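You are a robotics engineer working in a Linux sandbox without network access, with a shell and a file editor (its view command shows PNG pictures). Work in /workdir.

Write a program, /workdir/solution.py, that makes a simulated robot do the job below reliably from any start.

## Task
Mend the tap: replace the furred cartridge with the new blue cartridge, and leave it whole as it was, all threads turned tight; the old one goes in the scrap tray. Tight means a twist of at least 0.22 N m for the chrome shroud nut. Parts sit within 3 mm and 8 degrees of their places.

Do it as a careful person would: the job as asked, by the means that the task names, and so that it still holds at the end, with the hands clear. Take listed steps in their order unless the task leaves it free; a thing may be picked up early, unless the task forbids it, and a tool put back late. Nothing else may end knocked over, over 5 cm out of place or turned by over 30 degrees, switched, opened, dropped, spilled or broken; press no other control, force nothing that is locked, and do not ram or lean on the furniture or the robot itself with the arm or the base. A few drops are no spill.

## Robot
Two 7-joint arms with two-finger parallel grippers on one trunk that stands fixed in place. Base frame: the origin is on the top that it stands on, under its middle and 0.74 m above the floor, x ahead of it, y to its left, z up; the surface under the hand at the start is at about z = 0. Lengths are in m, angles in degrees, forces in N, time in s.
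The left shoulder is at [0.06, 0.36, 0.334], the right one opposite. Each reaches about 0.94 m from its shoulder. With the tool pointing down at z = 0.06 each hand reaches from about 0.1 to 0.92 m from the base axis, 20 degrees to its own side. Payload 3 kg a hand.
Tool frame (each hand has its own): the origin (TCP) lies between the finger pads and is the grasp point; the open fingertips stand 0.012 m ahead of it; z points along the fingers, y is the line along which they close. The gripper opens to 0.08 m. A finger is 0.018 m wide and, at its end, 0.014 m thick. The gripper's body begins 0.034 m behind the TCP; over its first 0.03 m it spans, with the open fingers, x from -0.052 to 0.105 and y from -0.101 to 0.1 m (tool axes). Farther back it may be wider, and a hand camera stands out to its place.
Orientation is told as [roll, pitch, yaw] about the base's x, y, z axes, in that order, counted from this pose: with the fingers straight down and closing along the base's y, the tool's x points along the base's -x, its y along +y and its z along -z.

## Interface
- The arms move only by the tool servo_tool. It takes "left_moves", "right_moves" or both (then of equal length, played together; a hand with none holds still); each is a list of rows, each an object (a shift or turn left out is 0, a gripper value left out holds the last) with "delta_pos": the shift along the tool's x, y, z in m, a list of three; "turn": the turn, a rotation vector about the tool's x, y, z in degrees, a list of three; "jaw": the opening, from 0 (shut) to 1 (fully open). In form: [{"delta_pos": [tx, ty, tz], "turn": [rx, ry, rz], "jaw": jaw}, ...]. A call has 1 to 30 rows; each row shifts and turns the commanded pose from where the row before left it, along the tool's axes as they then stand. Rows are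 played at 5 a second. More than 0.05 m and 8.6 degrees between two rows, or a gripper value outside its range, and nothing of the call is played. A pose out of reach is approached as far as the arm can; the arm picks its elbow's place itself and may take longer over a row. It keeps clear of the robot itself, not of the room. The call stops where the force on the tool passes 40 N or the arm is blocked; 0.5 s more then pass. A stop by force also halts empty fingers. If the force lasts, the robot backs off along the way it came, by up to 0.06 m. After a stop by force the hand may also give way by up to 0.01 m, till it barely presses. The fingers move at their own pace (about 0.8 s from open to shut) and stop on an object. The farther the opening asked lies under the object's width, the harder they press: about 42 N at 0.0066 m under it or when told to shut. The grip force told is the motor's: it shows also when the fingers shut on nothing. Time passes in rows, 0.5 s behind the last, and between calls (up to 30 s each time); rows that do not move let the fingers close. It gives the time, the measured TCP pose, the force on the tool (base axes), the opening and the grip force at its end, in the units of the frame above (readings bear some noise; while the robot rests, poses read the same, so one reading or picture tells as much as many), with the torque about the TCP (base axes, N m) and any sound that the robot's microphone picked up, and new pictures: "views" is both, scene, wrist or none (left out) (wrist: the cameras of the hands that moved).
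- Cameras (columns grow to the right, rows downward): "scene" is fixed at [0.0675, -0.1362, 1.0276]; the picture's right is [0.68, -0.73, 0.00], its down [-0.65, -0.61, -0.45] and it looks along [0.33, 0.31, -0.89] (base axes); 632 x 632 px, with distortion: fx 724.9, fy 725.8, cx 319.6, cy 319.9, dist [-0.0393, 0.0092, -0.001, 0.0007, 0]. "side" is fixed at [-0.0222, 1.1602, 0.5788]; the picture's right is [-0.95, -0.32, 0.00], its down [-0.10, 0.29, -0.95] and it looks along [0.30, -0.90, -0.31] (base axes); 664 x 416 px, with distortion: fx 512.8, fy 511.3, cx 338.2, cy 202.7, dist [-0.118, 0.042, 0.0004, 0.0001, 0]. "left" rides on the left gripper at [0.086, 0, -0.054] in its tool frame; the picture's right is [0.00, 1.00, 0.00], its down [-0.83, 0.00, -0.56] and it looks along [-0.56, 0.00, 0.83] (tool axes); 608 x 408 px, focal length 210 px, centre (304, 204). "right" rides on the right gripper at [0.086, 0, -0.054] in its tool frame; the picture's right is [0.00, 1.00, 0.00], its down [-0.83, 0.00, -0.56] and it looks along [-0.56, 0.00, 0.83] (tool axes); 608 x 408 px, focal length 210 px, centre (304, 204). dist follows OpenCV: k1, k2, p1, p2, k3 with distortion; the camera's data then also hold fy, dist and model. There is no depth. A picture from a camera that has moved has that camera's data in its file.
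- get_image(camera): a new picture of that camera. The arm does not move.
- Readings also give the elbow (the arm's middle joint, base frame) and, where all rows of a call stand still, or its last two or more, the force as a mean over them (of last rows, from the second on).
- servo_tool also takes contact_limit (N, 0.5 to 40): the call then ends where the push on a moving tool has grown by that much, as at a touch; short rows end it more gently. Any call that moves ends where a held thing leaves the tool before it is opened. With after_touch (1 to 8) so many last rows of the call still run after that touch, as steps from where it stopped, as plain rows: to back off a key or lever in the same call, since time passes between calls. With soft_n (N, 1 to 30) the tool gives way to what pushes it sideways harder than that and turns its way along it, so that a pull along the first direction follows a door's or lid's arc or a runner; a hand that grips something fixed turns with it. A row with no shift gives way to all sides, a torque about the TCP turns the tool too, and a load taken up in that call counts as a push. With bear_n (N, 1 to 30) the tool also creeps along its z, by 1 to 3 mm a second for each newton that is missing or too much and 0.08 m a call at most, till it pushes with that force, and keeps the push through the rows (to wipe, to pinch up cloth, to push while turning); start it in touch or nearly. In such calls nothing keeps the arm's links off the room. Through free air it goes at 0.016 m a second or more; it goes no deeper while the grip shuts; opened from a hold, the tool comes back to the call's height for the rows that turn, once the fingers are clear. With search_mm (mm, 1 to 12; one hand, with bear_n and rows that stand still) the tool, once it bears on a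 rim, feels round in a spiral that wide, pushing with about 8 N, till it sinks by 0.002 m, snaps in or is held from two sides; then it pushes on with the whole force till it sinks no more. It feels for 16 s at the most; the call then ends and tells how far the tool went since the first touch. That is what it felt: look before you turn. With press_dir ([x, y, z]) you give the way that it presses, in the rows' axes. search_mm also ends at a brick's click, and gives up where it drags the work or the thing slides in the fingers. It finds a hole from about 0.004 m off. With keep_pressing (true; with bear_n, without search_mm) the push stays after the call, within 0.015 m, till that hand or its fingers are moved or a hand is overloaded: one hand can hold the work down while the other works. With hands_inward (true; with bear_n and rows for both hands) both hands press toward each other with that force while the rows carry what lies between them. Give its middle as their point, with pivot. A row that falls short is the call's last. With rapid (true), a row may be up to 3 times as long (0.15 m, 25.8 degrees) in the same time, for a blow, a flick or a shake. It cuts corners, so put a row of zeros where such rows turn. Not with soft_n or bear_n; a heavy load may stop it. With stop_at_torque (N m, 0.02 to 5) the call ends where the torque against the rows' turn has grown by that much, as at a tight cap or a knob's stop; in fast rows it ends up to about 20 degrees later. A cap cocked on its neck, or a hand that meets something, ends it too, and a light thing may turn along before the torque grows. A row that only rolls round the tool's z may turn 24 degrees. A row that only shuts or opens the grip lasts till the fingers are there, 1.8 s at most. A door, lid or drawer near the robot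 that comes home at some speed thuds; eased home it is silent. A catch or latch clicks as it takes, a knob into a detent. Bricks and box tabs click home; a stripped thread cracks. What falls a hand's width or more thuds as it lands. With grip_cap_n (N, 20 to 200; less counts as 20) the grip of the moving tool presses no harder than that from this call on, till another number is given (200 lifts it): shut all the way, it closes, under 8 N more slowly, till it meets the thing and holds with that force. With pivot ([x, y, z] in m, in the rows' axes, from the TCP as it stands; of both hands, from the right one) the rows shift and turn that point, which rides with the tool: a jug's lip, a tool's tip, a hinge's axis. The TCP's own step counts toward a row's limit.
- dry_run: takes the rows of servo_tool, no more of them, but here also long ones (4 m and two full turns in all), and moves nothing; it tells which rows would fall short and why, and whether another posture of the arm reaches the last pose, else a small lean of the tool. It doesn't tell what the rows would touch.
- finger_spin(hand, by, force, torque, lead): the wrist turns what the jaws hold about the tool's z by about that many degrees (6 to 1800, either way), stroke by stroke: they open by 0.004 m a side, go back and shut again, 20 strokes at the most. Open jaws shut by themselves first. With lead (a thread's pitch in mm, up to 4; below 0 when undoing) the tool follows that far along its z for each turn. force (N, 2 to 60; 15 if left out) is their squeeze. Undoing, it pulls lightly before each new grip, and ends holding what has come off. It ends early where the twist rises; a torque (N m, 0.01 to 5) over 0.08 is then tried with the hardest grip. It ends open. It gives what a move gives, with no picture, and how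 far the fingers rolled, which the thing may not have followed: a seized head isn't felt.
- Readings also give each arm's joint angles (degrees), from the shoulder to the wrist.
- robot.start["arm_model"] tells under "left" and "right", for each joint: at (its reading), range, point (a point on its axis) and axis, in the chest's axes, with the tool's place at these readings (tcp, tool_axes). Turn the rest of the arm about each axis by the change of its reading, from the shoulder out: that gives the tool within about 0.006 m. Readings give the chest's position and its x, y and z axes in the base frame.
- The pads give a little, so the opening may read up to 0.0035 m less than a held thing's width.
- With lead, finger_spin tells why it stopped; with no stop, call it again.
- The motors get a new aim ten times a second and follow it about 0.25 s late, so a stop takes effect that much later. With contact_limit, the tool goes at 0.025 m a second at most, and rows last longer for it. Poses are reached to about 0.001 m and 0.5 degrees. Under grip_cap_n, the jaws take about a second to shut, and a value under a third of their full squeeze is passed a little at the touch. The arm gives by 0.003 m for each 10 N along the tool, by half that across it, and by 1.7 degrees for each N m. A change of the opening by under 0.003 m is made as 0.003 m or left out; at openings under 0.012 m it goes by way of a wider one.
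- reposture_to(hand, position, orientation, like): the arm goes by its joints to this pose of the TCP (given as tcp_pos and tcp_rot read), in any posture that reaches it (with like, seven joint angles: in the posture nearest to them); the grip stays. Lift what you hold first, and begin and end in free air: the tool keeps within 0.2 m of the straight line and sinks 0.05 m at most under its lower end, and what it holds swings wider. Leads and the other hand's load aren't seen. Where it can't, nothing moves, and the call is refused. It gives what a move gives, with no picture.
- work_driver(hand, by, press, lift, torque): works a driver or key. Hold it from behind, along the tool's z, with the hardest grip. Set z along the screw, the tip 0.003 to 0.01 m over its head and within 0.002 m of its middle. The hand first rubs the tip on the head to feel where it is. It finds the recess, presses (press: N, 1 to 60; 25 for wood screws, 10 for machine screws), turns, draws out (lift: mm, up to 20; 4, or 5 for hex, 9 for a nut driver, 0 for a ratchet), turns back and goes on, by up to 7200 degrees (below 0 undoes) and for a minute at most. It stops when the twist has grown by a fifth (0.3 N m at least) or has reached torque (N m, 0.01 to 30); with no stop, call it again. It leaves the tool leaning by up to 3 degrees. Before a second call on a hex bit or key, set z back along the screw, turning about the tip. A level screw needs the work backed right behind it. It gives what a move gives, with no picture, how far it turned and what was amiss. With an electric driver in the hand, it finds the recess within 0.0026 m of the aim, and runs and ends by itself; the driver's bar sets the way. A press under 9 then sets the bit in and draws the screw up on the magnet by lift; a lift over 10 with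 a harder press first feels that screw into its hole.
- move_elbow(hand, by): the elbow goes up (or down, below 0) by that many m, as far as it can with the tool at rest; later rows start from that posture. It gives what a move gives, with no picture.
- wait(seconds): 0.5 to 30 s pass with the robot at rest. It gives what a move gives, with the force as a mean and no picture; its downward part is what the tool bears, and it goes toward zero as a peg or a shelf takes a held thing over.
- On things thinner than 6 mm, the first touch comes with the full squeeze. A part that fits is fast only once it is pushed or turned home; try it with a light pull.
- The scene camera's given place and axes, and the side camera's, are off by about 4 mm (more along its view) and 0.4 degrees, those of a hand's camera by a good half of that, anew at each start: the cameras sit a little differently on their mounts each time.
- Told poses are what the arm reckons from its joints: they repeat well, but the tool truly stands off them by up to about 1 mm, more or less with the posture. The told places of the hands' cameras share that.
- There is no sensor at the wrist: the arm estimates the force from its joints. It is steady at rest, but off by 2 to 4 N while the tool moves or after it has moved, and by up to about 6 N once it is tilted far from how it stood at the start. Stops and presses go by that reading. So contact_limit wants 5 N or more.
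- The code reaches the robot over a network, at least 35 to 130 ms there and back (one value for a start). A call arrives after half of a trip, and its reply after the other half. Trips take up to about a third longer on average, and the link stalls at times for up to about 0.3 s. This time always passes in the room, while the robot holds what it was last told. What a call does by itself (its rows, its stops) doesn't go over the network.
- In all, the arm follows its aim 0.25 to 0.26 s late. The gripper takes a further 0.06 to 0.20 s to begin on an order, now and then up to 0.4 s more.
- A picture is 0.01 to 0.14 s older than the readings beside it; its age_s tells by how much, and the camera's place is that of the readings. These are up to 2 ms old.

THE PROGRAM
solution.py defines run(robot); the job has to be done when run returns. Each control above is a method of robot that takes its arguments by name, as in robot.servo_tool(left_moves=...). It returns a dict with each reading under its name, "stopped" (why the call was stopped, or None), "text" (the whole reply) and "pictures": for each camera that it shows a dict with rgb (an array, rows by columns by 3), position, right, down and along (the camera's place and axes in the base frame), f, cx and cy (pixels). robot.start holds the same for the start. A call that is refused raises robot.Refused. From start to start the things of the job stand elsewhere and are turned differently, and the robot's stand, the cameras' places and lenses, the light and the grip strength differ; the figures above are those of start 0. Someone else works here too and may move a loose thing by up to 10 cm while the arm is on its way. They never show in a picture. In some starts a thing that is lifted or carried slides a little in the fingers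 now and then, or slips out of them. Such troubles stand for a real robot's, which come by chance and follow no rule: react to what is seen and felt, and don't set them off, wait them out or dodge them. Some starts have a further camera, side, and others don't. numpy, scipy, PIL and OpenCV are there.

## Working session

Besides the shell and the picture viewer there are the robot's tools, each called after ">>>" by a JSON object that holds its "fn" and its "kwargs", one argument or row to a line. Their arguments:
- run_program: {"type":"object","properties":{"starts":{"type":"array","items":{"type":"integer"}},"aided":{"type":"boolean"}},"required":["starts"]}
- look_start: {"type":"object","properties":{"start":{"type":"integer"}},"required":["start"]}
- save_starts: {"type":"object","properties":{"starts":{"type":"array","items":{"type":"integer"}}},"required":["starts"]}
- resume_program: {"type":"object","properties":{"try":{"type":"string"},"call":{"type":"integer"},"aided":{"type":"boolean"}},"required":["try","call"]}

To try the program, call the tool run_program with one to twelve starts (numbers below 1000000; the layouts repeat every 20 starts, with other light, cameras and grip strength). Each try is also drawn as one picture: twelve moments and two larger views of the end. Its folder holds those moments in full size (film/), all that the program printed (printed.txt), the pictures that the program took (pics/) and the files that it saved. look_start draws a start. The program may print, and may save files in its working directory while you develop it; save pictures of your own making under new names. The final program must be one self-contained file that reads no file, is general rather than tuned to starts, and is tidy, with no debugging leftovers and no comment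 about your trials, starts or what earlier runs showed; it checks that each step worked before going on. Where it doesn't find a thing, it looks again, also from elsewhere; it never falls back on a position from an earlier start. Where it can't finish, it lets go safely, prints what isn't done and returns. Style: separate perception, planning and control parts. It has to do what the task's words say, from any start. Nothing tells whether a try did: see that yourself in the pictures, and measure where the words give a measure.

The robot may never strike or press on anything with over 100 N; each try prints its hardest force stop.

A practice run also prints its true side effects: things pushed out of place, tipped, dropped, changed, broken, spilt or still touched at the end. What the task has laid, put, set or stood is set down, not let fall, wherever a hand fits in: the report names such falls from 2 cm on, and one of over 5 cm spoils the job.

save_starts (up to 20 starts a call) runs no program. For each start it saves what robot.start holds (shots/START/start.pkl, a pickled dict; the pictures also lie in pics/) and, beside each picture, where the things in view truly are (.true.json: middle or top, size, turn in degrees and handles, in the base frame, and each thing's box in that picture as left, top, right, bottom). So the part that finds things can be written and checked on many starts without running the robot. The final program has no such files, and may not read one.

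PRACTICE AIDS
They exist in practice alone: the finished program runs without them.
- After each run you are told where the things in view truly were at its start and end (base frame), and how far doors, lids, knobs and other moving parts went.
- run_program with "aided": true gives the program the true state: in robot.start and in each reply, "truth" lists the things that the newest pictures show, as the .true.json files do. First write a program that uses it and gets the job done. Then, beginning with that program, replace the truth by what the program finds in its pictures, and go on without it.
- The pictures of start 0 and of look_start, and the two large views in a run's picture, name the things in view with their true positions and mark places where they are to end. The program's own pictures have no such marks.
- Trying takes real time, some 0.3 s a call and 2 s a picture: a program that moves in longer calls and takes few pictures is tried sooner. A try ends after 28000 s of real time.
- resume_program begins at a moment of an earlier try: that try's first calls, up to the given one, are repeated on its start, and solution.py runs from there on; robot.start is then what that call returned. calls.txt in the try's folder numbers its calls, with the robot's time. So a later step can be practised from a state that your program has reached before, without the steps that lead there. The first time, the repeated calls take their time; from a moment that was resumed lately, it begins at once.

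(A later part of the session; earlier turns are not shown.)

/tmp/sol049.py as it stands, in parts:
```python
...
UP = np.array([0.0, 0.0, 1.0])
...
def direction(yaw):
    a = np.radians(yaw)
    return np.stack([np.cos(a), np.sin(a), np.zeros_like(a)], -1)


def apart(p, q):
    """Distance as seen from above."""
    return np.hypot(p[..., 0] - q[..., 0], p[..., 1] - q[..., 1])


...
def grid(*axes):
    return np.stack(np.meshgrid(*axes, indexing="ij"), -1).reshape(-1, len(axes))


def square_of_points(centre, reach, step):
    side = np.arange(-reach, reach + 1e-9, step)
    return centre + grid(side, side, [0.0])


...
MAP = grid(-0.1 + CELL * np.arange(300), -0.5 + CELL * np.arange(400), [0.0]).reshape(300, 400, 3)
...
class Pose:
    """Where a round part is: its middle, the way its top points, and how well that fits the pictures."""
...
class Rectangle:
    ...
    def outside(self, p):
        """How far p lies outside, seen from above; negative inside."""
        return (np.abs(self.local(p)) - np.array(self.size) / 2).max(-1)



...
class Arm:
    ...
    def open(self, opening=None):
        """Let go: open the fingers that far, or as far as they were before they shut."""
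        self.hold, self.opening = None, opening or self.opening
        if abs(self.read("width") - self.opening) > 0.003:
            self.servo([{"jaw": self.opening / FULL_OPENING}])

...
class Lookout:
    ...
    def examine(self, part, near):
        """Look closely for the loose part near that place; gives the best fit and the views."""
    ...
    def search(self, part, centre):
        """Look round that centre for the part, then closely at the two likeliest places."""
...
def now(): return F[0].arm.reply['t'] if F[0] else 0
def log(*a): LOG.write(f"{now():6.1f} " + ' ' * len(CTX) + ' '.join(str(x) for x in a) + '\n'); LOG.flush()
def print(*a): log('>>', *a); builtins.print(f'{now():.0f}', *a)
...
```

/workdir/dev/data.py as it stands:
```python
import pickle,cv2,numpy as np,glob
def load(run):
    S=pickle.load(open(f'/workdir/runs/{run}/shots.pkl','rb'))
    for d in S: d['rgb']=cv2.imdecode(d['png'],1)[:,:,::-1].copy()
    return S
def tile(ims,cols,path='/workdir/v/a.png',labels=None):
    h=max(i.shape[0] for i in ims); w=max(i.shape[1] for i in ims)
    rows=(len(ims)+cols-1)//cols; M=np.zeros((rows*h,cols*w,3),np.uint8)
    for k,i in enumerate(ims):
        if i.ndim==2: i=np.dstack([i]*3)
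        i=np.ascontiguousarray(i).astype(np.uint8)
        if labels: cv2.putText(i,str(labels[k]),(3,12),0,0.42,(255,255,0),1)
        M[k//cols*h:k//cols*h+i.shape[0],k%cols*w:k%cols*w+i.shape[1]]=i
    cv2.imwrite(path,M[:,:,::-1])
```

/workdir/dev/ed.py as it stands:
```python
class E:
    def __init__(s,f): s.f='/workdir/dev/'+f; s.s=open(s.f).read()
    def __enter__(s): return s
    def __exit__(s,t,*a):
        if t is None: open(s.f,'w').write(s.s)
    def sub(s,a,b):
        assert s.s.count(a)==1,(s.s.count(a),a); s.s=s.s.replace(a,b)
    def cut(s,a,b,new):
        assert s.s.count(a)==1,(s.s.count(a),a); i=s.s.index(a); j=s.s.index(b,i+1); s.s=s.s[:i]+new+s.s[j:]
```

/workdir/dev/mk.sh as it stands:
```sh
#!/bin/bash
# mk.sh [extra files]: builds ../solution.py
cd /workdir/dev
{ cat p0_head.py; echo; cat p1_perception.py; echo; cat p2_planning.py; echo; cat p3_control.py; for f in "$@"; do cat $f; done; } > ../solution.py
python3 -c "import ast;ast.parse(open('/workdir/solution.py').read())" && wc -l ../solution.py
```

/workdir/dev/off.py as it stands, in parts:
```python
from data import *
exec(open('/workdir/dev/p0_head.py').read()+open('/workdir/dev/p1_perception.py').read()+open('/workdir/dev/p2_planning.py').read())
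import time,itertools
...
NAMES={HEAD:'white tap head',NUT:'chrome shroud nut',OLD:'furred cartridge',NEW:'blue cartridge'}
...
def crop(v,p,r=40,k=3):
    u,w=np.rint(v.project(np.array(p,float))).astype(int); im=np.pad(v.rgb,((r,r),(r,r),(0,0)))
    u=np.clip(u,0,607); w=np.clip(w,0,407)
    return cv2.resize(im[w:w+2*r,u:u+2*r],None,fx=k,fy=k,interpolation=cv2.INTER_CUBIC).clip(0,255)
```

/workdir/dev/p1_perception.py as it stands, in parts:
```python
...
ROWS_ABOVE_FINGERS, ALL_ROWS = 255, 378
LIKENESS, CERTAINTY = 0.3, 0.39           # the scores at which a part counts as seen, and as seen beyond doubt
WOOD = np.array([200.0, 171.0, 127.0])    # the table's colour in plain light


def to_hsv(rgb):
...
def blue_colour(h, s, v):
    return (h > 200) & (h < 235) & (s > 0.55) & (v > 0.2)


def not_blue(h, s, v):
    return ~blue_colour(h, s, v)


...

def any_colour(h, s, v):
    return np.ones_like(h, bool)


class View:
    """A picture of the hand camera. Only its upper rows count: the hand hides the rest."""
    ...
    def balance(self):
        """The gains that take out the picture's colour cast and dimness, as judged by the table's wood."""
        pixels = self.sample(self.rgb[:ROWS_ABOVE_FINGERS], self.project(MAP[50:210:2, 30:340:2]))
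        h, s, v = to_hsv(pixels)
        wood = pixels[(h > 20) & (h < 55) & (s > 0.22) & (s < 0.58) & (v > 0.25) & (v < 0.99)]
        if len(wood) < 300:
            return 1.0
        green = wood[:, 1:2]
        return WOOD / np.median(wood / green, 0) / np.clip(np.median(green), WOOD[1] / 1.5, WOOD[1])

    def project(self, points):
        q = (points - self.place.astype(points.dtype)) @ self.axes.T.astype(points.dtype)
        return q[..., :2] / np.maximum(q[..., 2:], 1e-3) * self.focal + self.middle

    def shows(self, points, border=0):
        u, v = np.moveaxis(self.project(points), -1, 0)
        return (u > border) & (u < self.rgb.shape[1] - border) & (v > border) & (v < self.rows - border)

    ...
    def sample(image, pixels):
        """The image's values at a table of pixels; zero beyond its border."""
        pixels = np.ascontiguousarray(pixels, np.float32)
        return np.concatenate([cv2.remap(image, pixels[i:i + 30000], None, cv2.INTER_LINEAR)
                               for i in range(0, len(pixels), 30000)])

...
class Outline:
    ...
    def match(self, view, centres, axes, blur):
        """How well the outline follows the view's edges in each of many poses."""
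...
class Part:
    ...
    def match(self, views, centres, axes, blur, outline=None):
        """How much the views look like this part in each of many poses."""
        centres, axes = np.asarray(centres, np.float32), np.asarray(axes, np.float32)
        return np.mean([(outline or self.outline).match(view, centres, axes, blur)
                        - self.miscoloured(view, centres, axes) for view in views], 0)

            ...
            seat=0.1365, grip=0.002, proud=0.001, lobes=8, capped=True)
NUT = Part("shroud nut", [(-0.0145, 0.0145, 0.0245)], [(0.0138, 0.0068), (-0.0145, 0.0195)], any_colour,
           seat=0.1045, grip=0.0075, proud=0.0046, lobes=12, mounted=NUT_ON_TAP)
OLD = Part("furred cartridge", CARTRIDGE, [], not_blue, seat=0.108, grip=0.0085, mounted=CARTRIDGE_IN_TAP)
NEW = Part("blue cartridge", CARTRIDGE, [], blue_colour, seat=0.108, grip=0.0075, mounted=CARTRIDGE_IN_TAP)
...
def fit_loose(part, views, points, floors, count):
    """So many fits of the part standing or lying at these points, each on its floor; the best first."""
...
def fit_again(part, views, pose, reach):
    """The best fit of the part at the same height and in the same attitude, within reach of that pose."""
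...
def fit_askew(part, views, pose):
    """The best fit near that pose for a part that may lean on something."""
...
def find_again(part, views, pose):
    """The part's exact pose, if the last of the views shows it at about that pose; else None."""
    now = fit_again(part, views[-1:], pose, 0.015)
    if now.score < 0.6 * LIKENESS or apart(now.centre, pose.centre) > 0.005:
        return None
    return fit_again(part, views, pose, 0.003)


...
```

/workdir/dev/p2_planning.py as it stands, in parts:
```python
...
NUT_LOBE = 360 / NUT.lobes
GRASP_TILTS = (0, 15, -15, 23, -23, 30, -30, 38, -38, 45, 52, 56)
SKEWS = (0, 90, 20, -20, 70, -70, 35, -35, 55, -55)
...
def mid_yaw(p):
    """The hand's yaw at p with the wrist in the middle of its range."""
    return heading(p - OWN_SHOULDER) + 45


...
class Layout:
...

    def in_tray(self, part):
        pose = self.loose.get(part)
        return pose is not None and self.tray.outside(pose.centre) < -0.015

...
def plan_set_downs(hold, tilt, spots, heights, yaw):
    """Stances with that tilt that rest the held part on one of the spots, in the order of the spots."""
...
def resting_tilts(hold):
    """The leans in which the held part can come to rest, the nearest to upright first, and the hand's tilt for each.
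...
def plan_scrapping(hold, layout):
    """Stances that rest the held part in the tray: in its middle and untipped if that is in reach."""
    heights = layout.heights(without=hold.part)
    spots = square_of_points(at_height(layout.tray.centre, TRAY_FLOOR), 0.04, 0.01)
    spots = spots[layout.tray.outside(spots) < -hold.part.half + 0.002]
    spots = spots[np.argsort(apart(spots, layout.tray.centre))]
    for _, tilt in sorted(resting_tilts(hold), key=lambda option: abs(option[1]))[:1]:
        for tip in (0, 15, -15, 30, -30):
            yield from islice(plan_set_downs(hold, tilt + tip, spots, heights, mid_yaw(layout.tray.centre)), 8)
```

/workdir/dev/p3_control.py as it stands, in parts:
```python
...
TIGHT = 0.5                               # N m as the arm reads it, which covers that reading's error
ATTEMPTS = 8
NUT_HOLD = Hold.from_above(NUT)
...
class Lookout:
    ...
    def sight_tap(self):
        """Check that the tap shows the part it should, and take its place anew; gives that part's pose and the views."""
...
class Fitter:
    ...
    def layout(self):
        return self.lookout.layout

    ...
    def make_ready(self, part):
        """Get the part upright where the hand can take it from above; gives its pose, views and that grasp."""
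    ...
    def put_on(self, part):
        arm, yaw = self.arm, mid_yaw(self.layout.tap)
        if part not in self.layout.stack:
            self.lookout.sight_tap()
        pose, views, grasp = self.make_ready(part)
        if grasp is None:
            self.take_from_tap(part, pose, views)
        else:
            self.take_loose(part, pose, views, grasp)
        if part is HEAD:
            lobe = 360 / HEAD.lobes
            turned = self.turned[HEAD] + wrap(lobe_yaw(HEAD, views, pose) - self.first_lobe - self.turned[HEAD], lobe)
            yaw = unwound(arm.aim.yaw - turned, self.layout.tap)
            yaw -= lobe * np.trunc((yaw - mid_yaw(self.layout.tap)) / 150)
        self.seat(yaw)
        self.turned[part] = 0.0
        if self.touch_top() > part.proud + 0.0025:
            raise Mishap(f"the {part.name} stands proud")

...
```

```bash
cd /workdir/dev; ./py - <<'E'
from ed import *
with E('p1_perception.py') as e:
    e.sub('''def any_colour(h, s, v):''','''def chrome_colour(h, s, v):
    return (s < 0.27) | (v < 0.15)


def any_colour(h, s, v):''')
    e.sub('''(-0.0145, 0.0195)], any_colour,''','''(-0.0145, 0.0195)], chrome_colour,''')
E
cat > w4.py <<'E'
from off import *
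import re,pickle,glob
from multiprocessing import Pool
def work(run):
    S=load(run); mount=S[-1]['mount']; out=[]
    L=[l for l in open(f'/workdir/runs/{run}/log.txt') if re.search(r'fit_loose examine shroud nut',l)]
    seen=[]
    for l in L:
        t=float(l.split()[0]); c=np.array(re.search(r'at \[([^\]]*)\]',l).group(1).split(),float)/1000
        sc=float(re.search(r'score (\S+)',l).group(1)); lean=float(re.search(r'lean (\S+)',l).group(1))
        g=[d for d in S if t-25<d['t']<=t+0.05 and 'examine(shroud' in d['tag'].split('/')[-1]][-2:]
        if not g or any(apart(c,p)<0.004 for p in seen): continue
        seen.append(c)
        V=[View(d,mount) for d in g]
        T=[d['truth'].get('chrome shroud nut') for d in g]
        true=any(x and apart(np.array(x['centre']),c)<0.012 for x in T)
        pts=square_of_points(c,0.015,0.003); fl=np.full(len(pts),c[2]-(0.0245 if lean==90 else 0.0145))
        r=[]
        for col in (any_colour,chrome_colour):
            NUT.colour=col
            p=fit_loose(NUT,V,pts,fl,3)[0]; a=fit_askew(NUT,V,p); r+= [p.score,a.score]
        out.append((run,t,true,lean,*r))
    return out
runs=[f.split('/')[-2] for f in sorted(glob.glob('/workdir/runs/04[6-9]*/shots.pkl')+glob.glob('/workdir/runs/050*/shots.pkl'))]
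with Pool(4) as P: R=sum(P.map(work,runs),[])
for tr in (True,False):
    A=np.array([r[4:] for r in R if r[2]==tr]); print(tr,len(A)); print(np.percentile(A,[0,5,25,50,75,95,100],axis=0).T)
print([ (r[0],r[1],r[3],np.round(r[4:],2)) for r in R if r[2] and r[6]<0.33])
print([ (r[0],r[1],r[3],np.round(r[4:],2)) for r in R if not r[2] and r[7]>0.26])
E
nproc; time ./py w4.py
```

```text
2
True 32
[[0.24 0.28 0.37 0.43 0.45 0.47 0.49]
 [0.28 0.32 0.4  0.46 0.47 0.5  0.51]
 [0.24 0.27 0.37 0.43 0.45 0.47 0.49]
 [0.28 0.31 0.4  0.46 0.47 0.5  0.51]]
False 94
[[ 0.08  0.17  0.21  0.24  0.27  0.34  0.38]
 [ 0.09  0.22  0.25  0.27  0.3   0.36  0.4 ]
 [-0.28 -0.16 -0.06  0.04  0.12  0.2   0.38]
 [-0.27 -0.12 -0.02  0.07  0.17  0.25  0.4 ]]
[('050_start70', 815.0, 90.0, array([0.31, 0.34, 0.31, 0.33])), ('050_start72', 545.0, 90.0, array([0.26, 0.28, 0.26, 0.28])), ('050_start72', 620.9, 90.0, array([0.3 , 0.35, 0.28, 0.31])), ('050_start72', 1654.3, 90.0, array([0.29, 0.33, 0.29, 0.33])), ('050_start72', 2389.8, 90.0, array([0.29, 0.34, 0.29, 0.34])), ('050_start72', 2421.3, 90.0, array([0.24, 0.3 , 0.24, 0.32]))]
[('050_start70', 1042.6, 90.0, array([0.3 , 0.31, 0.3 , 0.31])), ('050_start72', 894.3, 90.0, array([0.3 , 0.3 , 0.2 , 0.27])), ('050_start73', 367.5, 180.0, array([0.38, 0.4 , 0.38, 0.4 ])), ('050_start73', 423.0, 90.0, array([0.26, 0.28, 0.26, 0.28]))]
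real	1m30.235s
user	2m4.041s
sys	0m1.220s
```

```bash
cd /workdir/dev; cat > w5.py <<'E'
from off import *
import pickle,glob,os
rows=[]
for f in sorted(glob.glob('/workdir/runs/04[4-9]*/shots.pkl')+glob.glob('/workdir/runs/050*/shots.pkl')):
    run=f.split('/')[-2]
    S=pickle.load(open(f,'rb'))
    for d in S:
        x=d['truth'].get('furred cartridge')
        last=d['tag'].split('/')[-1]
        if not x or not ('furred' in last or 'scrap' in d['tag']): continue
        if last.startswith(('survey','seat')): continue
        c=np.array(x['centre'])
        if c[2]>0.115 or 10<x['tilt']<80: continue
        d['rgb']=cv2.imdecode(d['png'],1)[:,:,::-1].copy()
        v=View(d,S[-1]['mount'],ALL_ROWS if last.startswith(('take_loose','set_down')) else ROWS_ABOVE_FINGERS)
        if not v.shows(c,25) or np.linalg.norm(v.place-c)>0.3: continue
        if x['tilt']<10: ax=UP
        else: ax=max(direction(np.arange(0,360,10)),key=lambda a:OLD.match([v],[c],a,1.5)[0])
        skin=(c-0.012*ax+0.65*OLD.radius*direction(np.arange(0,360,45)))[None]
        hsv=np.stack([v.sample(np.ascontiguousarray(ch),v.project(skin))[0] for ch in v.hsv])
        rows.append((run,d['t'],last.split('(')[0],x['tilt'],c,hsv,crop(v,c,30,2).astype(np.uint8)))
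pickle.dump(rows,open('/tmp/old.pkl','wb'))
print(len(rows))
for smax in (0.25,0.3,0.35,0.4,0.45,0.5):
    sh=np.array([((r[5][1]<smax)|(r[5][2]<0.15)).mean() for r in rows])
    for name,m in dict(tap=[r[4][2]>0.09 for r in rows],up=[r[4][2]<0.09 and r[3]<20 for r in rows],lying=[r[4][2]<0.09 and 60<r[3]<120 for r in rows]).items():
        print(smax,name,sum(m),np.percentile(sh[np.array(m)],[1,5,10,25,50]))
tile([r[6] for r in rows[::max(1,len(rows)//44)]][:44],11)
E
./py w5.py
```

```text
135
0.25 tap 43 [0.5  0.5  0.5  0.62 0.75]
0.25 up 62 [0.38 0.38 0.5  0.5  0.62]
0.25 lying 30 [0.62 0.62 0.62 0.75 0.88]
0.3 tap 43 [0.5  0.5  0.53 0.69 0.75]
0.3 up 62 [0.5  0.5  0.5  0.62 0.75]
0.3 lying 30 [0.62 0.62 0.74 0.75 0.88]
0.35 tap 43 [0.5  0.5  0.53 0.75 0.75]
0.35 up 62 [0.5  0.5  0.5  0.75 0.75]
0.35 lying 30 [0.75 0.75 0.75 0.88 0.88]
0.4 tap 43 [0.5  0.51 0.62 0.75 0.75]
0.4 up 62 [0.5  0.62 0.62 0.75 0.75]
0.4 lying 30 [0.75 0.75 0.75 0.88 1.  ]
0.45 tap 43 [0.5  0.62 0.75 0.75 0.88]
0.45 up 62 [0.62 0.62 0.75 0.75 0.75]
0.45 lying 30 [0.75 0.81 0.88 0.91 1.  ]
0.5 tap 43 [0.62 0.62 0.75 0.81 0.88]
0.5 up 62 [0.62 0.75 0.75 0.75 0.88]
0.5 lying 30 [0.79 0.88 0.88 1.   1.  ]
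```

```bash
cd /workdir/dev; ./py - <<'E'
from ed import *
with E('p1_perception.py') as e:
    e.sub('''def not_blue(h, s, v):
    return ~blue_colour(h, s, v)
''','''def furred_colour(h, s, v):
    return s < 0.48
''')
    e.sub('CARTRIDGE, [], not_blue,','CARTRIDGE, [], furred_colour,')
E
cat > w6.py <<'E'
from off import *
import pickle,glob,os
from multiprocessing import Pool
def work(f):
    rows=[]; run=f.split('/')[-2]; rng=np.random.default_rng(0)
    S=pickle.load(open(f,'rb'))
    for d in S:
        last=d['tag'].split('/')[-1]
        if not last.startswith('take_loose'): continue
        part=[p for p in NAMES if p.name in last][0]
        x=d['truth'].get(NAMES[part])
        if not x or min(abs(x['tilt']-a) for a in (0,90,180))>3: continue
        c=np.array(x['centre'])
        d['rgb']=cv2.imdecode(d['png'],1)[:,:,::-1].copy()
        v=View(d,S[-1]['mount'],ALL_ROWS)
        if apart(d['tcp'],c)>0.03: continue
        if x['tilt']<10: ax=UP
        elif x['tilt']>170: ax=-UP
        else: ax=max(direction(np.arange(0,360,3)),key=lambda a:fit_again(part,[v],Pose(c,a),0.0).score if False else part.match([v],square_of_points(c,0.0015,0.0015),a,1.5).max())
        for shift in (0,0.006,0.009,0.014,0.03,0.06):
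            p=Pose(c+shift*direction(rng.uniform(0,360)),ax)
            wide=fit_again(part,[v],p,0.015); near=fit_again(part,[v],p,0.0015)
            rows.append((run,part.name,x['tilt'],shift,wide.score,apart(wide.centre,p.centre),near.score,apart(near.centre,p.centre)))
    return rows
with Pool(2) as P: R=sum(P.map(work,sorted(glob.glob('/workdir/runs/04[6-9]*/shots.pkl')+glob.glob('/workdir/runs/050*/shots.pkl'))),[])
pickle.dump(R,open('/tmp/fa.pkl','wb'))
for shift in (0,0.006,0.009,0.014,0.03,0.06):
    A=np.array([r[4:] for r in R if r[3]==shift])
    old=(A[:,0]>=0.18)&(A[:,1]<=0.005)
    print(shift,len(A),'old ok',old.sum(),[(k,((A[:,2]>=np.maximum(0.18,k*A[:,0]))&(A[:,3]<0.004)).sum()) for k in (0.7,0.8,0.9)])
print([r for r in R if r[3]==0 and (r[5]>0.005 or r[4]<0.2 or r[6]<0.85*r[4])])
E
time ./py w6.py
```

```text
0 87 old ok 83 [(0.7, np.int64(85)), (0.8, np.int64(85)), (0.9, np.int64(84))]
0.006 87 old ok 5 [(0.7, np.int64(4)), (0.8, np.int64(2)), (0.9, np.int64(0))]
0.009 87 old ok 2 [(0.7, np.int64(2)), (0.8, np.int64(2)), (0.9, np.int64(2))]
0.014 87 old ok 0 [(0.7, np.int64(0)), (0.8, np.int64(0)), (0.9, np.int64(0))]
0.03 87 old ok 0 [(0.7, np.int64(0)), (0.8, np.int64(0)), (0.9, np.int64(0))]
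0.06 87 old ok 0 [(0.7, np.int64(0)), (0.8, np.int64(0)), (0.9, np.int64(0))]
[('049_start62', 'shroud nut', 0, 0, 0.19979813694953918, np.float64(0.0005526831414969876), 0.19979813694953918, np.float64(0.0005526831414969876)), ('050_start69', 'furred cartridge', 90, 0, 0.3963519036769867, np.float64(0.006255022606368678), 0.46476632356643677, np.float64(0.0005576569069737991)), ('050_start73', 'shroud nut', 180, 0, 0.34001994132995605, np.float64(0.007206446089857889), 0.2729652523994446, np.float64(0.0024098554269925596)), ('050_start73', 'shroud nut', 90, 0, 0.07675015926361084, np.float64(0.001439252109798157), 0.07675015926361084, np.float64(0.0014392521097981628)), ('050_start73', 'shroud nut', 90, 0, 0.10217371582984924, np.float64(0.0014149336413035447), 0.10217371582984924, np.float64(0.0014149336413035497))]
real	0m16.744s
user	0m27.957s
sys	0m0.387s
```

```bash
cd /workdir/dev; ./py - <<'E'
from ed import *
with E('p1_perception.py') as e:
    e.sub('''    now = fit_again(part, views[-1:], pose, 0.015)
    if now.score < 0.6 * LIKENESS or apart(now.centre, pose.centre) > 0.005:
        return None
    return fit_again(part, views, pose, 0.003)
''','''    near, far = (fit_again(part, views[-1:], pose, reach) for reach in (0.0015, 0.015))
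    least = max(0.6 * LIKENESS, 0.8 * far.score)
    if any(fit.score > least and apart(fit.centre, pose.centre) < 0.005 for fit in (near, far)):
        return fit_again(part, views, pose, 0.003)
    return None
''')
    e.sub('''        pixels = self.sample(self.rgb[:ROWS_ABOVE_FINGERS], self.project(MAP[50:210:2, 30:340:2]))
''','''        pixels = self.sample(self.rgb[:ROWS_ABOVE_FINGERS], self.project(NEAR_TABLE))
''')
    e.sub('''WOOD = np.array([200.0, 171.0, 127.0])    # the table's colour in plain light
''','''WOOD = np.array([200.0, 171.0, 127.0])    # the table's colour in plain light
NEAR_TABLE = grid(np.arange(0.05, 0.53, 0.006), np.arange(-0.41, 0.52, 0.006), [0.0])[None]
''')
with E('p2_planning.py') as e:
    e.sub('GRASP_TILTS = (0, 15, -15,','GRASP_TILTS = (0, 8, -8, 15, -15,')
    e.sub('''    spots = spots[layout.tray.outside(spots) < -hold.part.half + 0.002]
    spots = spots[np.argsort(apart(spots, layout.tray.centre))]
    for _, tilt in sorted(resting_tilts(hold), key=lambda option: abs(option[1]))[:1]:
        for tip in (0, 15, -15, 30, -30):
            yield from islice(plan_set_downs(hold, tilt + tip, spots, heights, mid_yaw(layout.tray.centre)), 8)
''','''    spots = spots[np.argsort(apart(spots, layout.tray.centre))]
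    for lean, tilt in sorted(resting_tilts(hold), key=lambda option: abs(option[1]))[:1]:
        inside = spots[layout.tray.outside(spots) < -(hold.part.half + 0.009 if abs(lean) == 90 else 0.028)]
        for tip in (0, 15, -15, 30, -30):
            yield from islice(plan_set_downs(hold, tilt + tip, inside, heights, mid_yaw(layout.tray.centre)), 8)
''')
    e.sub('''    def in_tray(self, part):''','''    def set_aside(self, part):
        return part in self.loose and apart(self.loose[part].centre, self.tap) > 0.05

    def in_tray(self, part):''')
with E('p3_control.py') as e:
    e.sub('''        arm, yaw = self.arm, mid_yaw(self.layout.tap)
        if part not in self.layout.stack:
            self.lookout.sight_tap()
        pose, views, grasp = self.make_ready(part)
''','''        arm, yaw = self.arm, mid_yaw(self.layout.tap)
        if not self.layout.set_aside(part):
            self.make_ready(part)           # it may be caught on the tap and hide it
        if self.layout.set_aside(part):
            self.lookout.sight_tap()
        pose, views, grasp = self.make_ready(part)
''')
    e.sub('ATTEMPTS = 8','ATTEMPTS = 10')
E
./py - <<'E'
from off import *
S=load('050_start69'); v=View(S[3],np.zeros(6)); print(NEAR_TABLE.shape, MAP[50,30],MAP[208,338], np.median(v.rgb,(0,1)), v.balance())
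E
sed -n 1,60p u23.py
```

```text
(1, 12400, 3) [ 0.05 -0.41  0.  ] [0.52 0.51 0.  ] [182.87 162.   123.4 ] [1. 1. 1.]
# parts fallen next to the tap
import sys
ARGS=sys.argv[:]; 
from u9 import *
import u9
CASES={'HEAD90':(HEAD,90),'HEAD0':(HEAD,0),'HEAD180':(HEAD,180),'NUT90':(NUT,90),'NUT0':(NUT,0),'NUT180':(NUT,180),'NEW90':(NEW,90)}
def valid(L,part,pose):
    e1=unit(np.cross(pose.axis,[0.3,0.5,0.81])); e2=np.cross(pose.axis,e1); a=np.radians(np.arange(0,360,20))[:,None]
    P=np.concatenate([pose.centre+h*pose.axis+r*(np.cos(a)*e1+np.sin(a)*e2) for lo,hi,r in part.drums for h in np.linspace(lo,hi,5)])
    d=P-L.tap; f=L.floor(pose.centre)
    if (apart(P,L.tap)<0.0245).any() or ((apart(P,L.tap)<0.03)&(P[:,2]<0.036)).any(): return False
    sp=(d[:,0]<0)&(d[:,0]>-0.108)&(np.abs(d[:,1])<0.01)&(P[:,2]>0.052+np.minimum(-d[:,0]-0.025,0.05)*0.2)
    if sp.any() or (P[:,2]<L.floor(P)-0.0015).any() or ((L.tray.outside(P)<0)&(P[:,2]<TRAY_RIM)).any(): return False
    if abs(L.plate.outside(pose.centre))<0.008 or abs(L.board.outside(pose.centre))<0.008 or L.behind(P).max()>0.02: return False
    return all(apart(pose.centre,q.centre)>0.06 for o,q in L.loose.items() if o is not part)
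def job(s):
    L=synth(s); rng=np.random.default_rng(s); out={}
    for name in ARGS[2:] or CASES:
        part,lean=CASES[name]; home=L.loose[part]; plain=L.plain.copy(); out[name]=[]
        L.stack=[BORE]+{HEAD:[OLD,NUT],NUT:[OLD],NEW:[]}[part]
        for k in range(int(ARGS[1])):
            while True:
                p=L.tap+rng.uniform(0.035,0.11)*direction(180+rng.normal()*70)
                ax=Rotation.from_euler('yz',[lean,rng.uniform(0,360)],degrees=True).apply(UP)
                pose=Pose(at_height(p,L.floor(p)+part.extent(ax)),ax)
                if valid(L,part,pose): break
            t0=time.process_time(); x=solve(L,part,pose); out[name].append((s,x,time.process_time()-t0,(p-L.tap)[:2]*1000,heading(ax)))
            L.lay(part,home); L.plain=plain.copy()
    return out
if __name__=='__main__':
    R=Pool(2).map(job,range(20)); pickle.dump(R,open('/tmp/u23.pkl','wb'))
    for name in R[0]:
        X=[x for r in R for x in r[name]]; F=[x for x in X if 'FAIL' in x[1]]
        print(name,'fail',len(F),'of',len(X),'moves',sorted(collections.Counter(x[1].count('(') for x in X if 'FAIL' not in x[1]).items()),'skew',sum('s' in x[1] for x in X),'rakes',sum('D' in x[1] for x in X),'cpu max',round(max(x[2] for x in X)),' '.join(f'{x[0]}:{x[1]}'.replace('FAIL','').replace('. ',',').replace(' ','').replace('.','') for x in F[:14]))
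```

```bash
cd /workdir/dev; ./mk.sh wrap.py drop2.py; (./py u23.py 4 2>&1 | cut -c1-130; ./py u9.py 3 2>&1 | cut -c1-130)
```

```text
1694 ../solution.py
HEAD90 fail 13 of 80 moves [(1, 9), (2, 54), (3, 4)] skew 41 rakes 10 cpu max 1 0:[-82,13]h15g0 1:[-79,7]h-58g0 3:[-85,21]h1g0 4:[
HEAD0 fail 14 of 80 moves [(0, 14), (1, 48), (2, 4)] skew 0 rakes 8 cpu max 2 0:[-81,-9]h0g0 0:[-84,22]h0g0 0:[-86,-23]h0g0 2:[-95
HEAD180 fail 16 of 80 moves [(2, 44), (3, 20)] skew 0 rakes 10 cpu max 2 2:[-87,31]h71g0 2:[-81,-7]h-23g0 3:[-96,-23]h173g0 5:[-83
NUT90 fail 11 of 80 moves [(1, 10), (2, 56), (3, 3)] skew 46 rakes 7 cpu max 1 0:[-86,50]h-15g0 0:[-89,-22]h-26g0 2:[-94,-22]h-7g0
NUT0 fail 11 of 80 moves [(0, 1), (1, 68)] skew 0 rakes 14 cpu max 1 0:[-84,-9]h0g0 2:[-82,-28]h0g0 6:[-87,-24]h0g0 8:[-96,-37]h0g
NUT180 fail 14 of 80 moves [(2, 39), (3, 27)] skew 0 rakes 12 cpu max 3 1:[-79,-9]h95g0 5:[-94,-26]h-160g0 6:[-83,-0]h-17g0 8:[-81
NEW90 fail 16 of 80 moves [(1, 3), (2, 61)] skew 48 rakes 0 cpu max 1 0:[-100,9]h179g0 0:[-40,101]h-179g0 2:[-89,-13]h40g0 3:[-94,
NEW90 fail 0 of 60 moves [(1, 23), (2, 36), (3, 1)] skew 13 drags Counter({'0.0': 1}) cpu max 1 
NEW0m fail 0 of 60 moves [(0, 53), (1, 7)] skew 0 drags Counter() cpu max 0 
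NUT0m fail 0 of 60 moves [(0, 47), (1, 13)] skew 0 drags Counter() cpu max 1 
HEAD0m fail 0 of 60 moves [(0, 55), (1, 5)] skew 0 drags Counter() cpu max 1 
NUT90 fail 0 of 60 moves [(1, 44), (2, 16)] skew 8 drags Counter() cpu max 1 
NUT180 fail 0 of 60 moves [(2, 59), (3, 1)] skew 0 drags Counter() cpu max 1 
NEW90r fail 9 of 60 moves [(1, 19), (2, 30), (3, 2)] skew 13 drags Counter({'20.0': 3}) cpu max 1 0:[-98.57.]h104g0 5:[-90.31.]h2g
NUT90r fail 3 of 60 moves [(1, 28), (2, 28), (3, 1)] skew 22 drags Counter({'0.0': 2, '35.0': 2}) cpu max 1 5:[-88.34.]h18g0 9:[-8
NUT0r fail 4 of 60 moves [(0, 36), (1, 19), (2, 1)] skew 0 drags Counter({'0.0': 1}) cpu max 1 0:[-95.-32.]h0g0 1:[-98.24.]h0g0 2:
NUT180r fail 6 of 60 moves [(2, 46), (3, 8)] skew 0 drags Counter({'0.0': 5, '35.0': 2, '50.0': 1}) cpu max 1 1:[-95.29.]h80g0 4:[
```

>>> {"fn": "run_program", "kwargs": {
  "starts": [69,70,72,73,74,75],
  "aided": true
}}

```text
start 69: the program ran to its end; ended at 2819 s after 1519 calls; force stops 0; side effects: none; picture: runs/051_start69/film.png
truly, at the start (base frame, m): blue cartridge middle [0.233, 0.045, 0.042], turned 122.0 degrees; chrome shroud nut middle [0.385, -0.03, 0.104], turned -90.0 degrees; white tap head middle [0.385, -0.03, 0.137], turned -90.0 degrees; scrap top [0.391, 0.134, 0.016], turned -142.0 degrees; pillar tap leaflet middle [0.614, 0.095, 0.133], turned -88.0 degrees; scrap tray middle [0.391, 0.134, 0.023], turned -142.0 degrees; tap parts board middle [0.355, 0.065, 0.006], turned -90.0 degrees; yellow t-shirt middle [0.437, -0.295, 0.022], its own corners (two of the hem, then the upper outer ends) [[0.386, -0.318, 0.003], [0.441, -0.289, 0.002], [0.469, -0.357, 0.001], [0.393, -0.18, 0.002]], the middle of its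 top edge [0.482, -0.26, 0.002], 22% lying open; pillar tap body middle [0.357, -0.03, 0.057], turned -90.0 degrees
truly, at the end (base frame, m): blue cartridge middle [0.385, -0.03, 0.108], turned 36.0 degrees; chrome shroud nut middle [0.066, -0.241, 0.024], turned -160.0 degrees; white tap head middle [0.069, -0.018, 0.021], turned -95.0 degrees; furred cartridge middle [0.389, 0.133, 0.03], turned 11.0 degrees; scrap top [0.391, 0.134, 0.016], turned -142.0 degrees; pillar tap body middle [0.357, -0.03, 0.057], turned -90.0 degrees; tap parts board middle [0.355, 0.065, 0.006], turned -90.0 degrees; scrap tray middle [0.391, 0.134, 0.023], turned -142.0 degrees; pillar tap leaflet middle [0.614, 0.095, 0.133], turned -88.0 degrees; yellow t-shirt middle [0.437, -0.295, 0.022], its own corners (two of the hem, then the upper outer ends) [[0.386, -0.318, 0.003], [0.441, -0.289, 0.002], [0.469, -0.357, 0.001], [0.393, -0.18, 0.002]], the middle of its top edge [0.482, -0.26, 0.002], 22% lying open
105 Trying again: INJECTED: the head slipped out.
200 Trying again: the head slipped out of the fingers.
368 Trying again: INJECTED: the shroud nut slipped out.
619 Trying again: the shroud nut isn't where it was.
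744 Trying again: INJECTED: the furred cartridge slipped out.
835 Trying again: the blue cartridge slipped out of the fingers.
878 Trying again: the blue cartridge slipped out of the fingers.
1093 Trying again: INJECTED: the shroud nut slipped out.
1252 Trying again: the shroud nut isn't to be found.
1422 Trying again: the shroud nut isn't to be found.
1632 Trying again: the shroud nut isn't to be found.
1840 Trying again: the shroud nut isn't to be found.
2028 Trying again: the shroud nut isn't to be found.
2252 Trying again: the shroud nut isn't to be found.
2443 Trying again: the shroud nut isn't to be found.
2614 Trying again: the shroud nut isn't to be found.
2812 Trying again: the shroud nut isn't to be found.
2819 Not done: put the shroud nut on; tighten the shroud nut; put the head on; press the head home; look the work over.

start 70: the program ran to its end; ended at 2236 s after 1700 calls; force stops 0; side effects: none; picture: runs/051_start70/film.png
truly, at the start (base frame, m): blue cartridge middle [0.222, 0.321, 0.042], turned -162.0 degrees; chrome shroud nut middle [0.335, 0.17, 0.104], turned -90.0 degrees; white tap head middle [0.335, 0.17, 0.137], turned -90.0 degrees; scrap top [0.365, 0.375, 0.016], turned -90.0 degrees; scrap tray middle [0.365, 0.375, 0.023], turned -90.0 degrees; pillar tap leaflet middle [0.554, 0.272, 0.133], turned -91.0 degrees; pillar tap body middle [0.307, 0.17, 0.057], turned -90.0 degrees; tap parts board middle [0.305, 0.265, 0.006], turned -90.0 degrees; yellow t-shirt middle [0.387, -0.095, 0.022], its own corners (two of the hem, then the upper outer ends) [[0.337, -0.118, 0.003], [0.391, -0.089, 0.002], [0.419, -0.157, 0.001], [0.343, 0.02, 0.002]], the middle of its top edge [0.432, -0.06, 0.002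], 22% lying open
truly, at the end (base frame, m): blue cartridge middle [0.187, 0.031, 0.03], turned -163.0 degrees; chrome shroud nut middle [0.377, -0.237, 0.015], turned -110.0 degrees; white tap head middle [0.214, 0.103, 0.027], turned -90.0 degrees; furred cartridge middle [0.335, 0.17, 0.108], turned -90.0 degrees; scrap top [0.365, 0.375, 0.016], turned -90.0 degrees; pillar tap body middle [0.307, 0.17, 0.057], turned -90.0 degrees; tap parts board middle [0.305, 0.265, 0.006], turned -90.0 degrees
264 Trying again: INJECTED: the shroud nut slipped out.
472 Trying again: the shroud nut isn't to be found.
699 Trying again: the shroud nut isn't to be found.
949 Trying again: the shroud nut isn't to be found.
1168 Trying again: the shroud nut isn't to be found.
1379 Trying again: the shroud nut isn't to be found.
1612 Trying again: the shroud nut isn't to be found.
1840 Trying again: the shroud nut isn't to be found.
2046 Trying again: the shroud nut isn't to be found.
2229 Trying again: there is no place to look from.
2229 Not done: take the shroud nut off; put the furred cartridge in the tray; put the blue cartridge in; put the shroud nut on; tighten the shroud nut; put the head on; press the head home; look the work over.

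start 72: the program ran to its end; ended at 926 s after 516 calls; force stops 0; side effects: tp nut was dropped, not set down; tp head was dropped, not set down; tp old was dropped, not set down; picture: runs/051_start72/film.png
truly, at the start (base frame, m): blue cartridge middle [0.171, 0.087, 0.014], turned -94.0 degrees; chrome shroud nut middle [0.385, -0.03, 0.104], turned -90.0 degrees; white tap head middle [0.385, -0.03, 0.137], turned -90.0 degrees; scrap top [0.382, 0.155, 0.016], turned -13.0 degrees; pillar tap leaflet middle [0.605, 0.09, 0.133], turned -90.0 degrees; yellow t-shirt middle [0.437, -0.295, 0.022], its own corners (two of the hem, then the upper outer ends) [[0.386, -0.318, 0.003], [0.441, -0.289, 0.002], [0.469, -0.357, 0.001], [0.393, -0.18, 0.002]], the middle of its top edge [0.482, -0.26, 0.002], 22% lying open; scrap tray middle [0.382, 0.155, 0.023], turned -13.0 degrees; tap parts board middle [0.355, 0.065, 0.006], turned -90.0 degrees; folded green t-shirt middle [0.435, -0.56, 0.031], turned -89.0 degrees; folded blue t-shirt middle [0.445, -0.556, 0.01], turned -91.0 degrees
truly, at the end (base frame, m): blue cartridge middle [0.386, -0.029, 0.108], turned -38.0 degrees; chrome shroud nut middle [0.386, -0.03, 0.104], turned -1.0 degrees; white tap head middle [0.386, -0.03, 0.137], turned -90.0 degrees; furred cartridge middle [0.386, 0.147, 0.046], turned -157.0 degrees; scrap top [0.382, 0.156, 0.016], turned -13.0 degrees; scrap tray middle [0.382, 0.156, 0.023], turned -13.0 degrees; tap parts board middle [0.355, 0.065, 0.006], turned -90.0 degrees; pillar tap leaflet middle [0.605, 0.09, 0.133], turned -90.0 degrees; pillar tap body middle [0.358, -0.03, 0.057], turned -90.0 degrees
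173 Trying again: INJECTED: the head slipped out.
420 Trying again: INJECTED: the furred cartridge slipped out.
588 Trying again: INJECTED: the shroud nut slipped out.
926 The tap is mended.

start 73: the program ran to its end; ended at 626 s after 372 calls; force stops 0; side effects: none; picture: runs/051_start73/film.png
truly, at the start (base frame, m): blue cartridge middle [0.238, 0.058, 0.042], turned -165.0 degrees; chrome shroud nut middle [0.385, -0.03, 0.104], turned -90.0 degrees; white tap head middle [0.385, -0.03, 0.137], turned -90.0 degrees; scrap top [0.415, 0.175, 0.016], turned -90.0 degrees; pillar tap leaflet middle [0.613, 0.069, 0.133], turned -89.0 degrees; yellow t-shirt middle [0.437, -0.295, 0.022], its own corners (two of the hem, then the upper outer ends) [[0.387, -0.318, 0.003], [0.441, -0.289, 0.002], [0.469, -0.357, 0.001], [0.393, -0.18, 0.002]], the middle of its top edge [0.482, -0.26, 0.002], 22% lying open; scrap tray middle [0.415, 0.175, 0.023], turned -90.0 degrees; pillar tap body middle [0.357, -0.03, 0.057], turned -90.0 degrees; tap parts board middle [0.355, 0.065, 0.006], turned -90.0 degrees
truly, at the end (base frame, m): blue cartridge middle [0.292, -0.004, 0.026], turned 90.0 degrees; chrome shroud nut middle [0.338, -0.152, 0.015], turned -146.0 degrees; white tap head middle [0.269, 0.139, 0.027], turned -120.0 degrees; furred cartridge middle [0.413, 0.177, 0.03], turned 131.0 degrees; scrap top [0.415, 0.175, 0.016], turned -90.0 degrees; pillar tap body middle [0.357, -0.03, 0.057], turned -90.0 degrees; tap parts board middle [0.355, 0.065, 0.006], turned -90.0 degrees; scrap tray middle [0.415, 0.175, 0.023], turned -90.0 degrees; pillar tap leaflet middle [0.613, 0.069, 0.133], turned -89.0 degrees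; yellow t-shirt middle [0.437, -0.295, 0.022], its own corners (two of the hem, then the upper outer ends) [[0.387, -0.318, 0.003], [0.441, -0.289, 0.002], [0.469, -0.357, 0.001], [0.393, -0.18, 0.002]], the middle of its top edge [0.482, -0.26, 0.002], 22% lying open
211 Trying again: INJECTED: the shroud nut slipped out.
311 Trying again: INJECTED: the furred cartridge slipped out.
400 Trying again: INJECTED: the blue cartridge slipped out.
440 Trying again: the blue cartridge can't be taken where it is.
462 Trying again: the blue cartridge can't be taken where it is.
486 Trying again: the blue cartridge can't be taken where it is.
509 Trying again: the blue cartridge can't be taken where it is.
531 Trying again: the blue cartridge can't be taken where it is.
554 Trying again: the blue cartridge can't be taken where it is.
576 Trying again: the blue cartridge can't be taken where it is.
599 Trying again: the blue cartridge can't be taken where it is.
622 Trying again: the blue cartridge can't be taken where it is.
626 Not done: put the blue cartridge in; put the shroud nut on; tighten the shroud nut; put the head on; press the head home; look the work over.

start 74: the program ran to its end; ended at 1731 s after 1041 calls; force stops 0; side effects: tp head was dropped, not set down; tp old was dropped, not set down; tp nut was dropped, not set down; picture: runs/051_start74/film.png
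truly, at the start (base frame, m): blue cartridge middle [0.258, 0.231, 0.042], turned -99.0 degrees; chrome shroud nut middle [0.385, 0.12, 0.104], turned -90.0 degrees; white tap head middle [0.385, 0.12, 0.137], turned -90.0 degrees; scrap top [0.415, 0.325, 0.016], turned -90.0 degrees; pillar tap leaflet middle [0.61, 0.195, 0.133], turned -93.0 degrees; pillar tap body middle [0.357, 0.12, 0.057], turned -90.0 degrees; yellow t-shirt middle [0.437, -0.145, 0.022], its own corners (two of the hem, then the upper outer ends) [[0.387, -0.168, 0.003], [0.441, -0.139, 0.002], [0.469, -0.207, 0.001], [0.393, -0.03, 0.002]], the middle of its top edge [0.482, -0.11, 0.002], 22% lying open; tap parts board middle [0.355, 0.215, 0.006], turned -90.0 degrees; scrap tray middle [0.415, 0.325, 0.023], turned -90.0 degrees
truly, at the end (base frame, m): blue cartridge middle [0.385, 0.121, 0.108], turned 34.0 degrees; chrome shroud nut middle [0.386, 0.12, 0.104], turned 124.0 degrees; white tap head middle [0.385, 0.12, 0.137], turned 2.0 degrees; furred cartridge middle [0.412, 0.308, 0.03], turned -117.0 degrees; scrap top [0.415, 0.327, 0.016], turned -90.0 degrees; scrap tray middle [0.415, 0.327, 0.023], turned -90.0 degrees; tap parts board middle [0.355, 0.215, 0.006], turned -90.0 degrees; pillar tap leaflet middle [0.61, 0.195, 0.133], turned -93.0 degrees; pillar tap body middle [0.358, 0.12, 0.057], turned -90.0 degrees
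264 Trying again: INJECTED: the furred cartridge slipped out.
386 Trying again: INJECTED: the blue cartridge slipped out.
526 Trying again: the blue cartridge clings to a finger.
616 Trying again: the shroud nut isn't where it was.
721 Trying again: INJECTED: the shroud nut slipped out.
1523 Trying again: INJECTED: the head slipped out.
1730 The tap is mended.

start 75: the program ran to its end; ended at 1361 s after 772 calls; force stops 0; side effects: none; picture: runs/051_start75/film.png
truly, at the start (base frame, m): blue cartridge middle [0.24, 0.274, 0.042], turned 103.0 degrees; chrome shroud nut middle [0.385, 0.07, 0.104], turned -90.0 degrees; white tap head middle [0.385, 0.07, 0.137], turned -90.0 degrees; scrap top [0.354, 0.233, 0.016], turned 103.0 degrees; pillar tap leaflet middle [0.605, 0.19, 0.133], turned -90.0 degrees; pillar tap body middle [0.357, 0.07, 0.057], turned -90.0 degrees; yellow t-shirt middle [0.437, -0.195, 0.022], its own corners (two of the hem, then the upper outer ends) [[0.386, -0.218, 0.003], [0.441, -0.189, 0.002], [0.469, -0.257, 0.001], [0.393, -0.08, 0.002]], the middle of its top edge [0.482, -0.16, 0.002], 22% lying open; scrap tray middle [0.354, 0.233, 0.023], turned 103.0 degrees
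truly, at the end (base frame, m): blue cartridge middle [0.386, 0.071, 0.108], turned 110.0 degrees; chrome shroud nut middle [0.386, 0.071, 0.104], turned 2.0 degrees; white tap head middle [0.386, 0.071, 0.137], turned -91.0 degrees; furred cartridge middle [0.366, 0.238, 0.03], turned 19.0 degrees; scrap top [0.354, 0.233, 0.016], turned 103.0 degrees; scrap tray middle [0.354, 0.233, 0.023], turned 103.0 degrees; tap parts board middle [0.355, 0.165, 0.006], turned -90.0 degrees; pillar tap body middle [0.358, 0.071, 0.057], turned -90.0 degrees; pillar tap leaflet middle [0.605, 0.19, 0.133], turned -90.0 degrees
265 Trying again: INJECTED: the shroud nut slipped out.
396 Trying again: INJECTED: the furred cartridge slipped out.
514 Trying again: INJECTED: the blue cartridge slipped out.
647 Trying again: INJECTED: the shroud nut slipped out.
835 Trying again: the hand was stopped on its way.
1360 The tap is mended.
```

```bash
cd /workdir/dev; ls ../shots | head -50 | tr '\n' ' '; ./py - <<'E'
from off import *
import pickle,glob
ims=[]
for s in (100,102,110,105,108,113):
    st=pickle.load(open(f'/workdir/shots/{s}/start.pkl','rb'))
    ims.append(cv2.resize(np.array(st['pictures']['scene']['rgb']),(470,470)))
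tile(ims,3)
E
```

```text
0 1 10 100 101 102 103 104 105 106 107 108 109 11 110 111 112 113 114 115 116 117 118 119 12 13 14 15 16 17 18 19 2 3 4 5 6 7 8 9 
```

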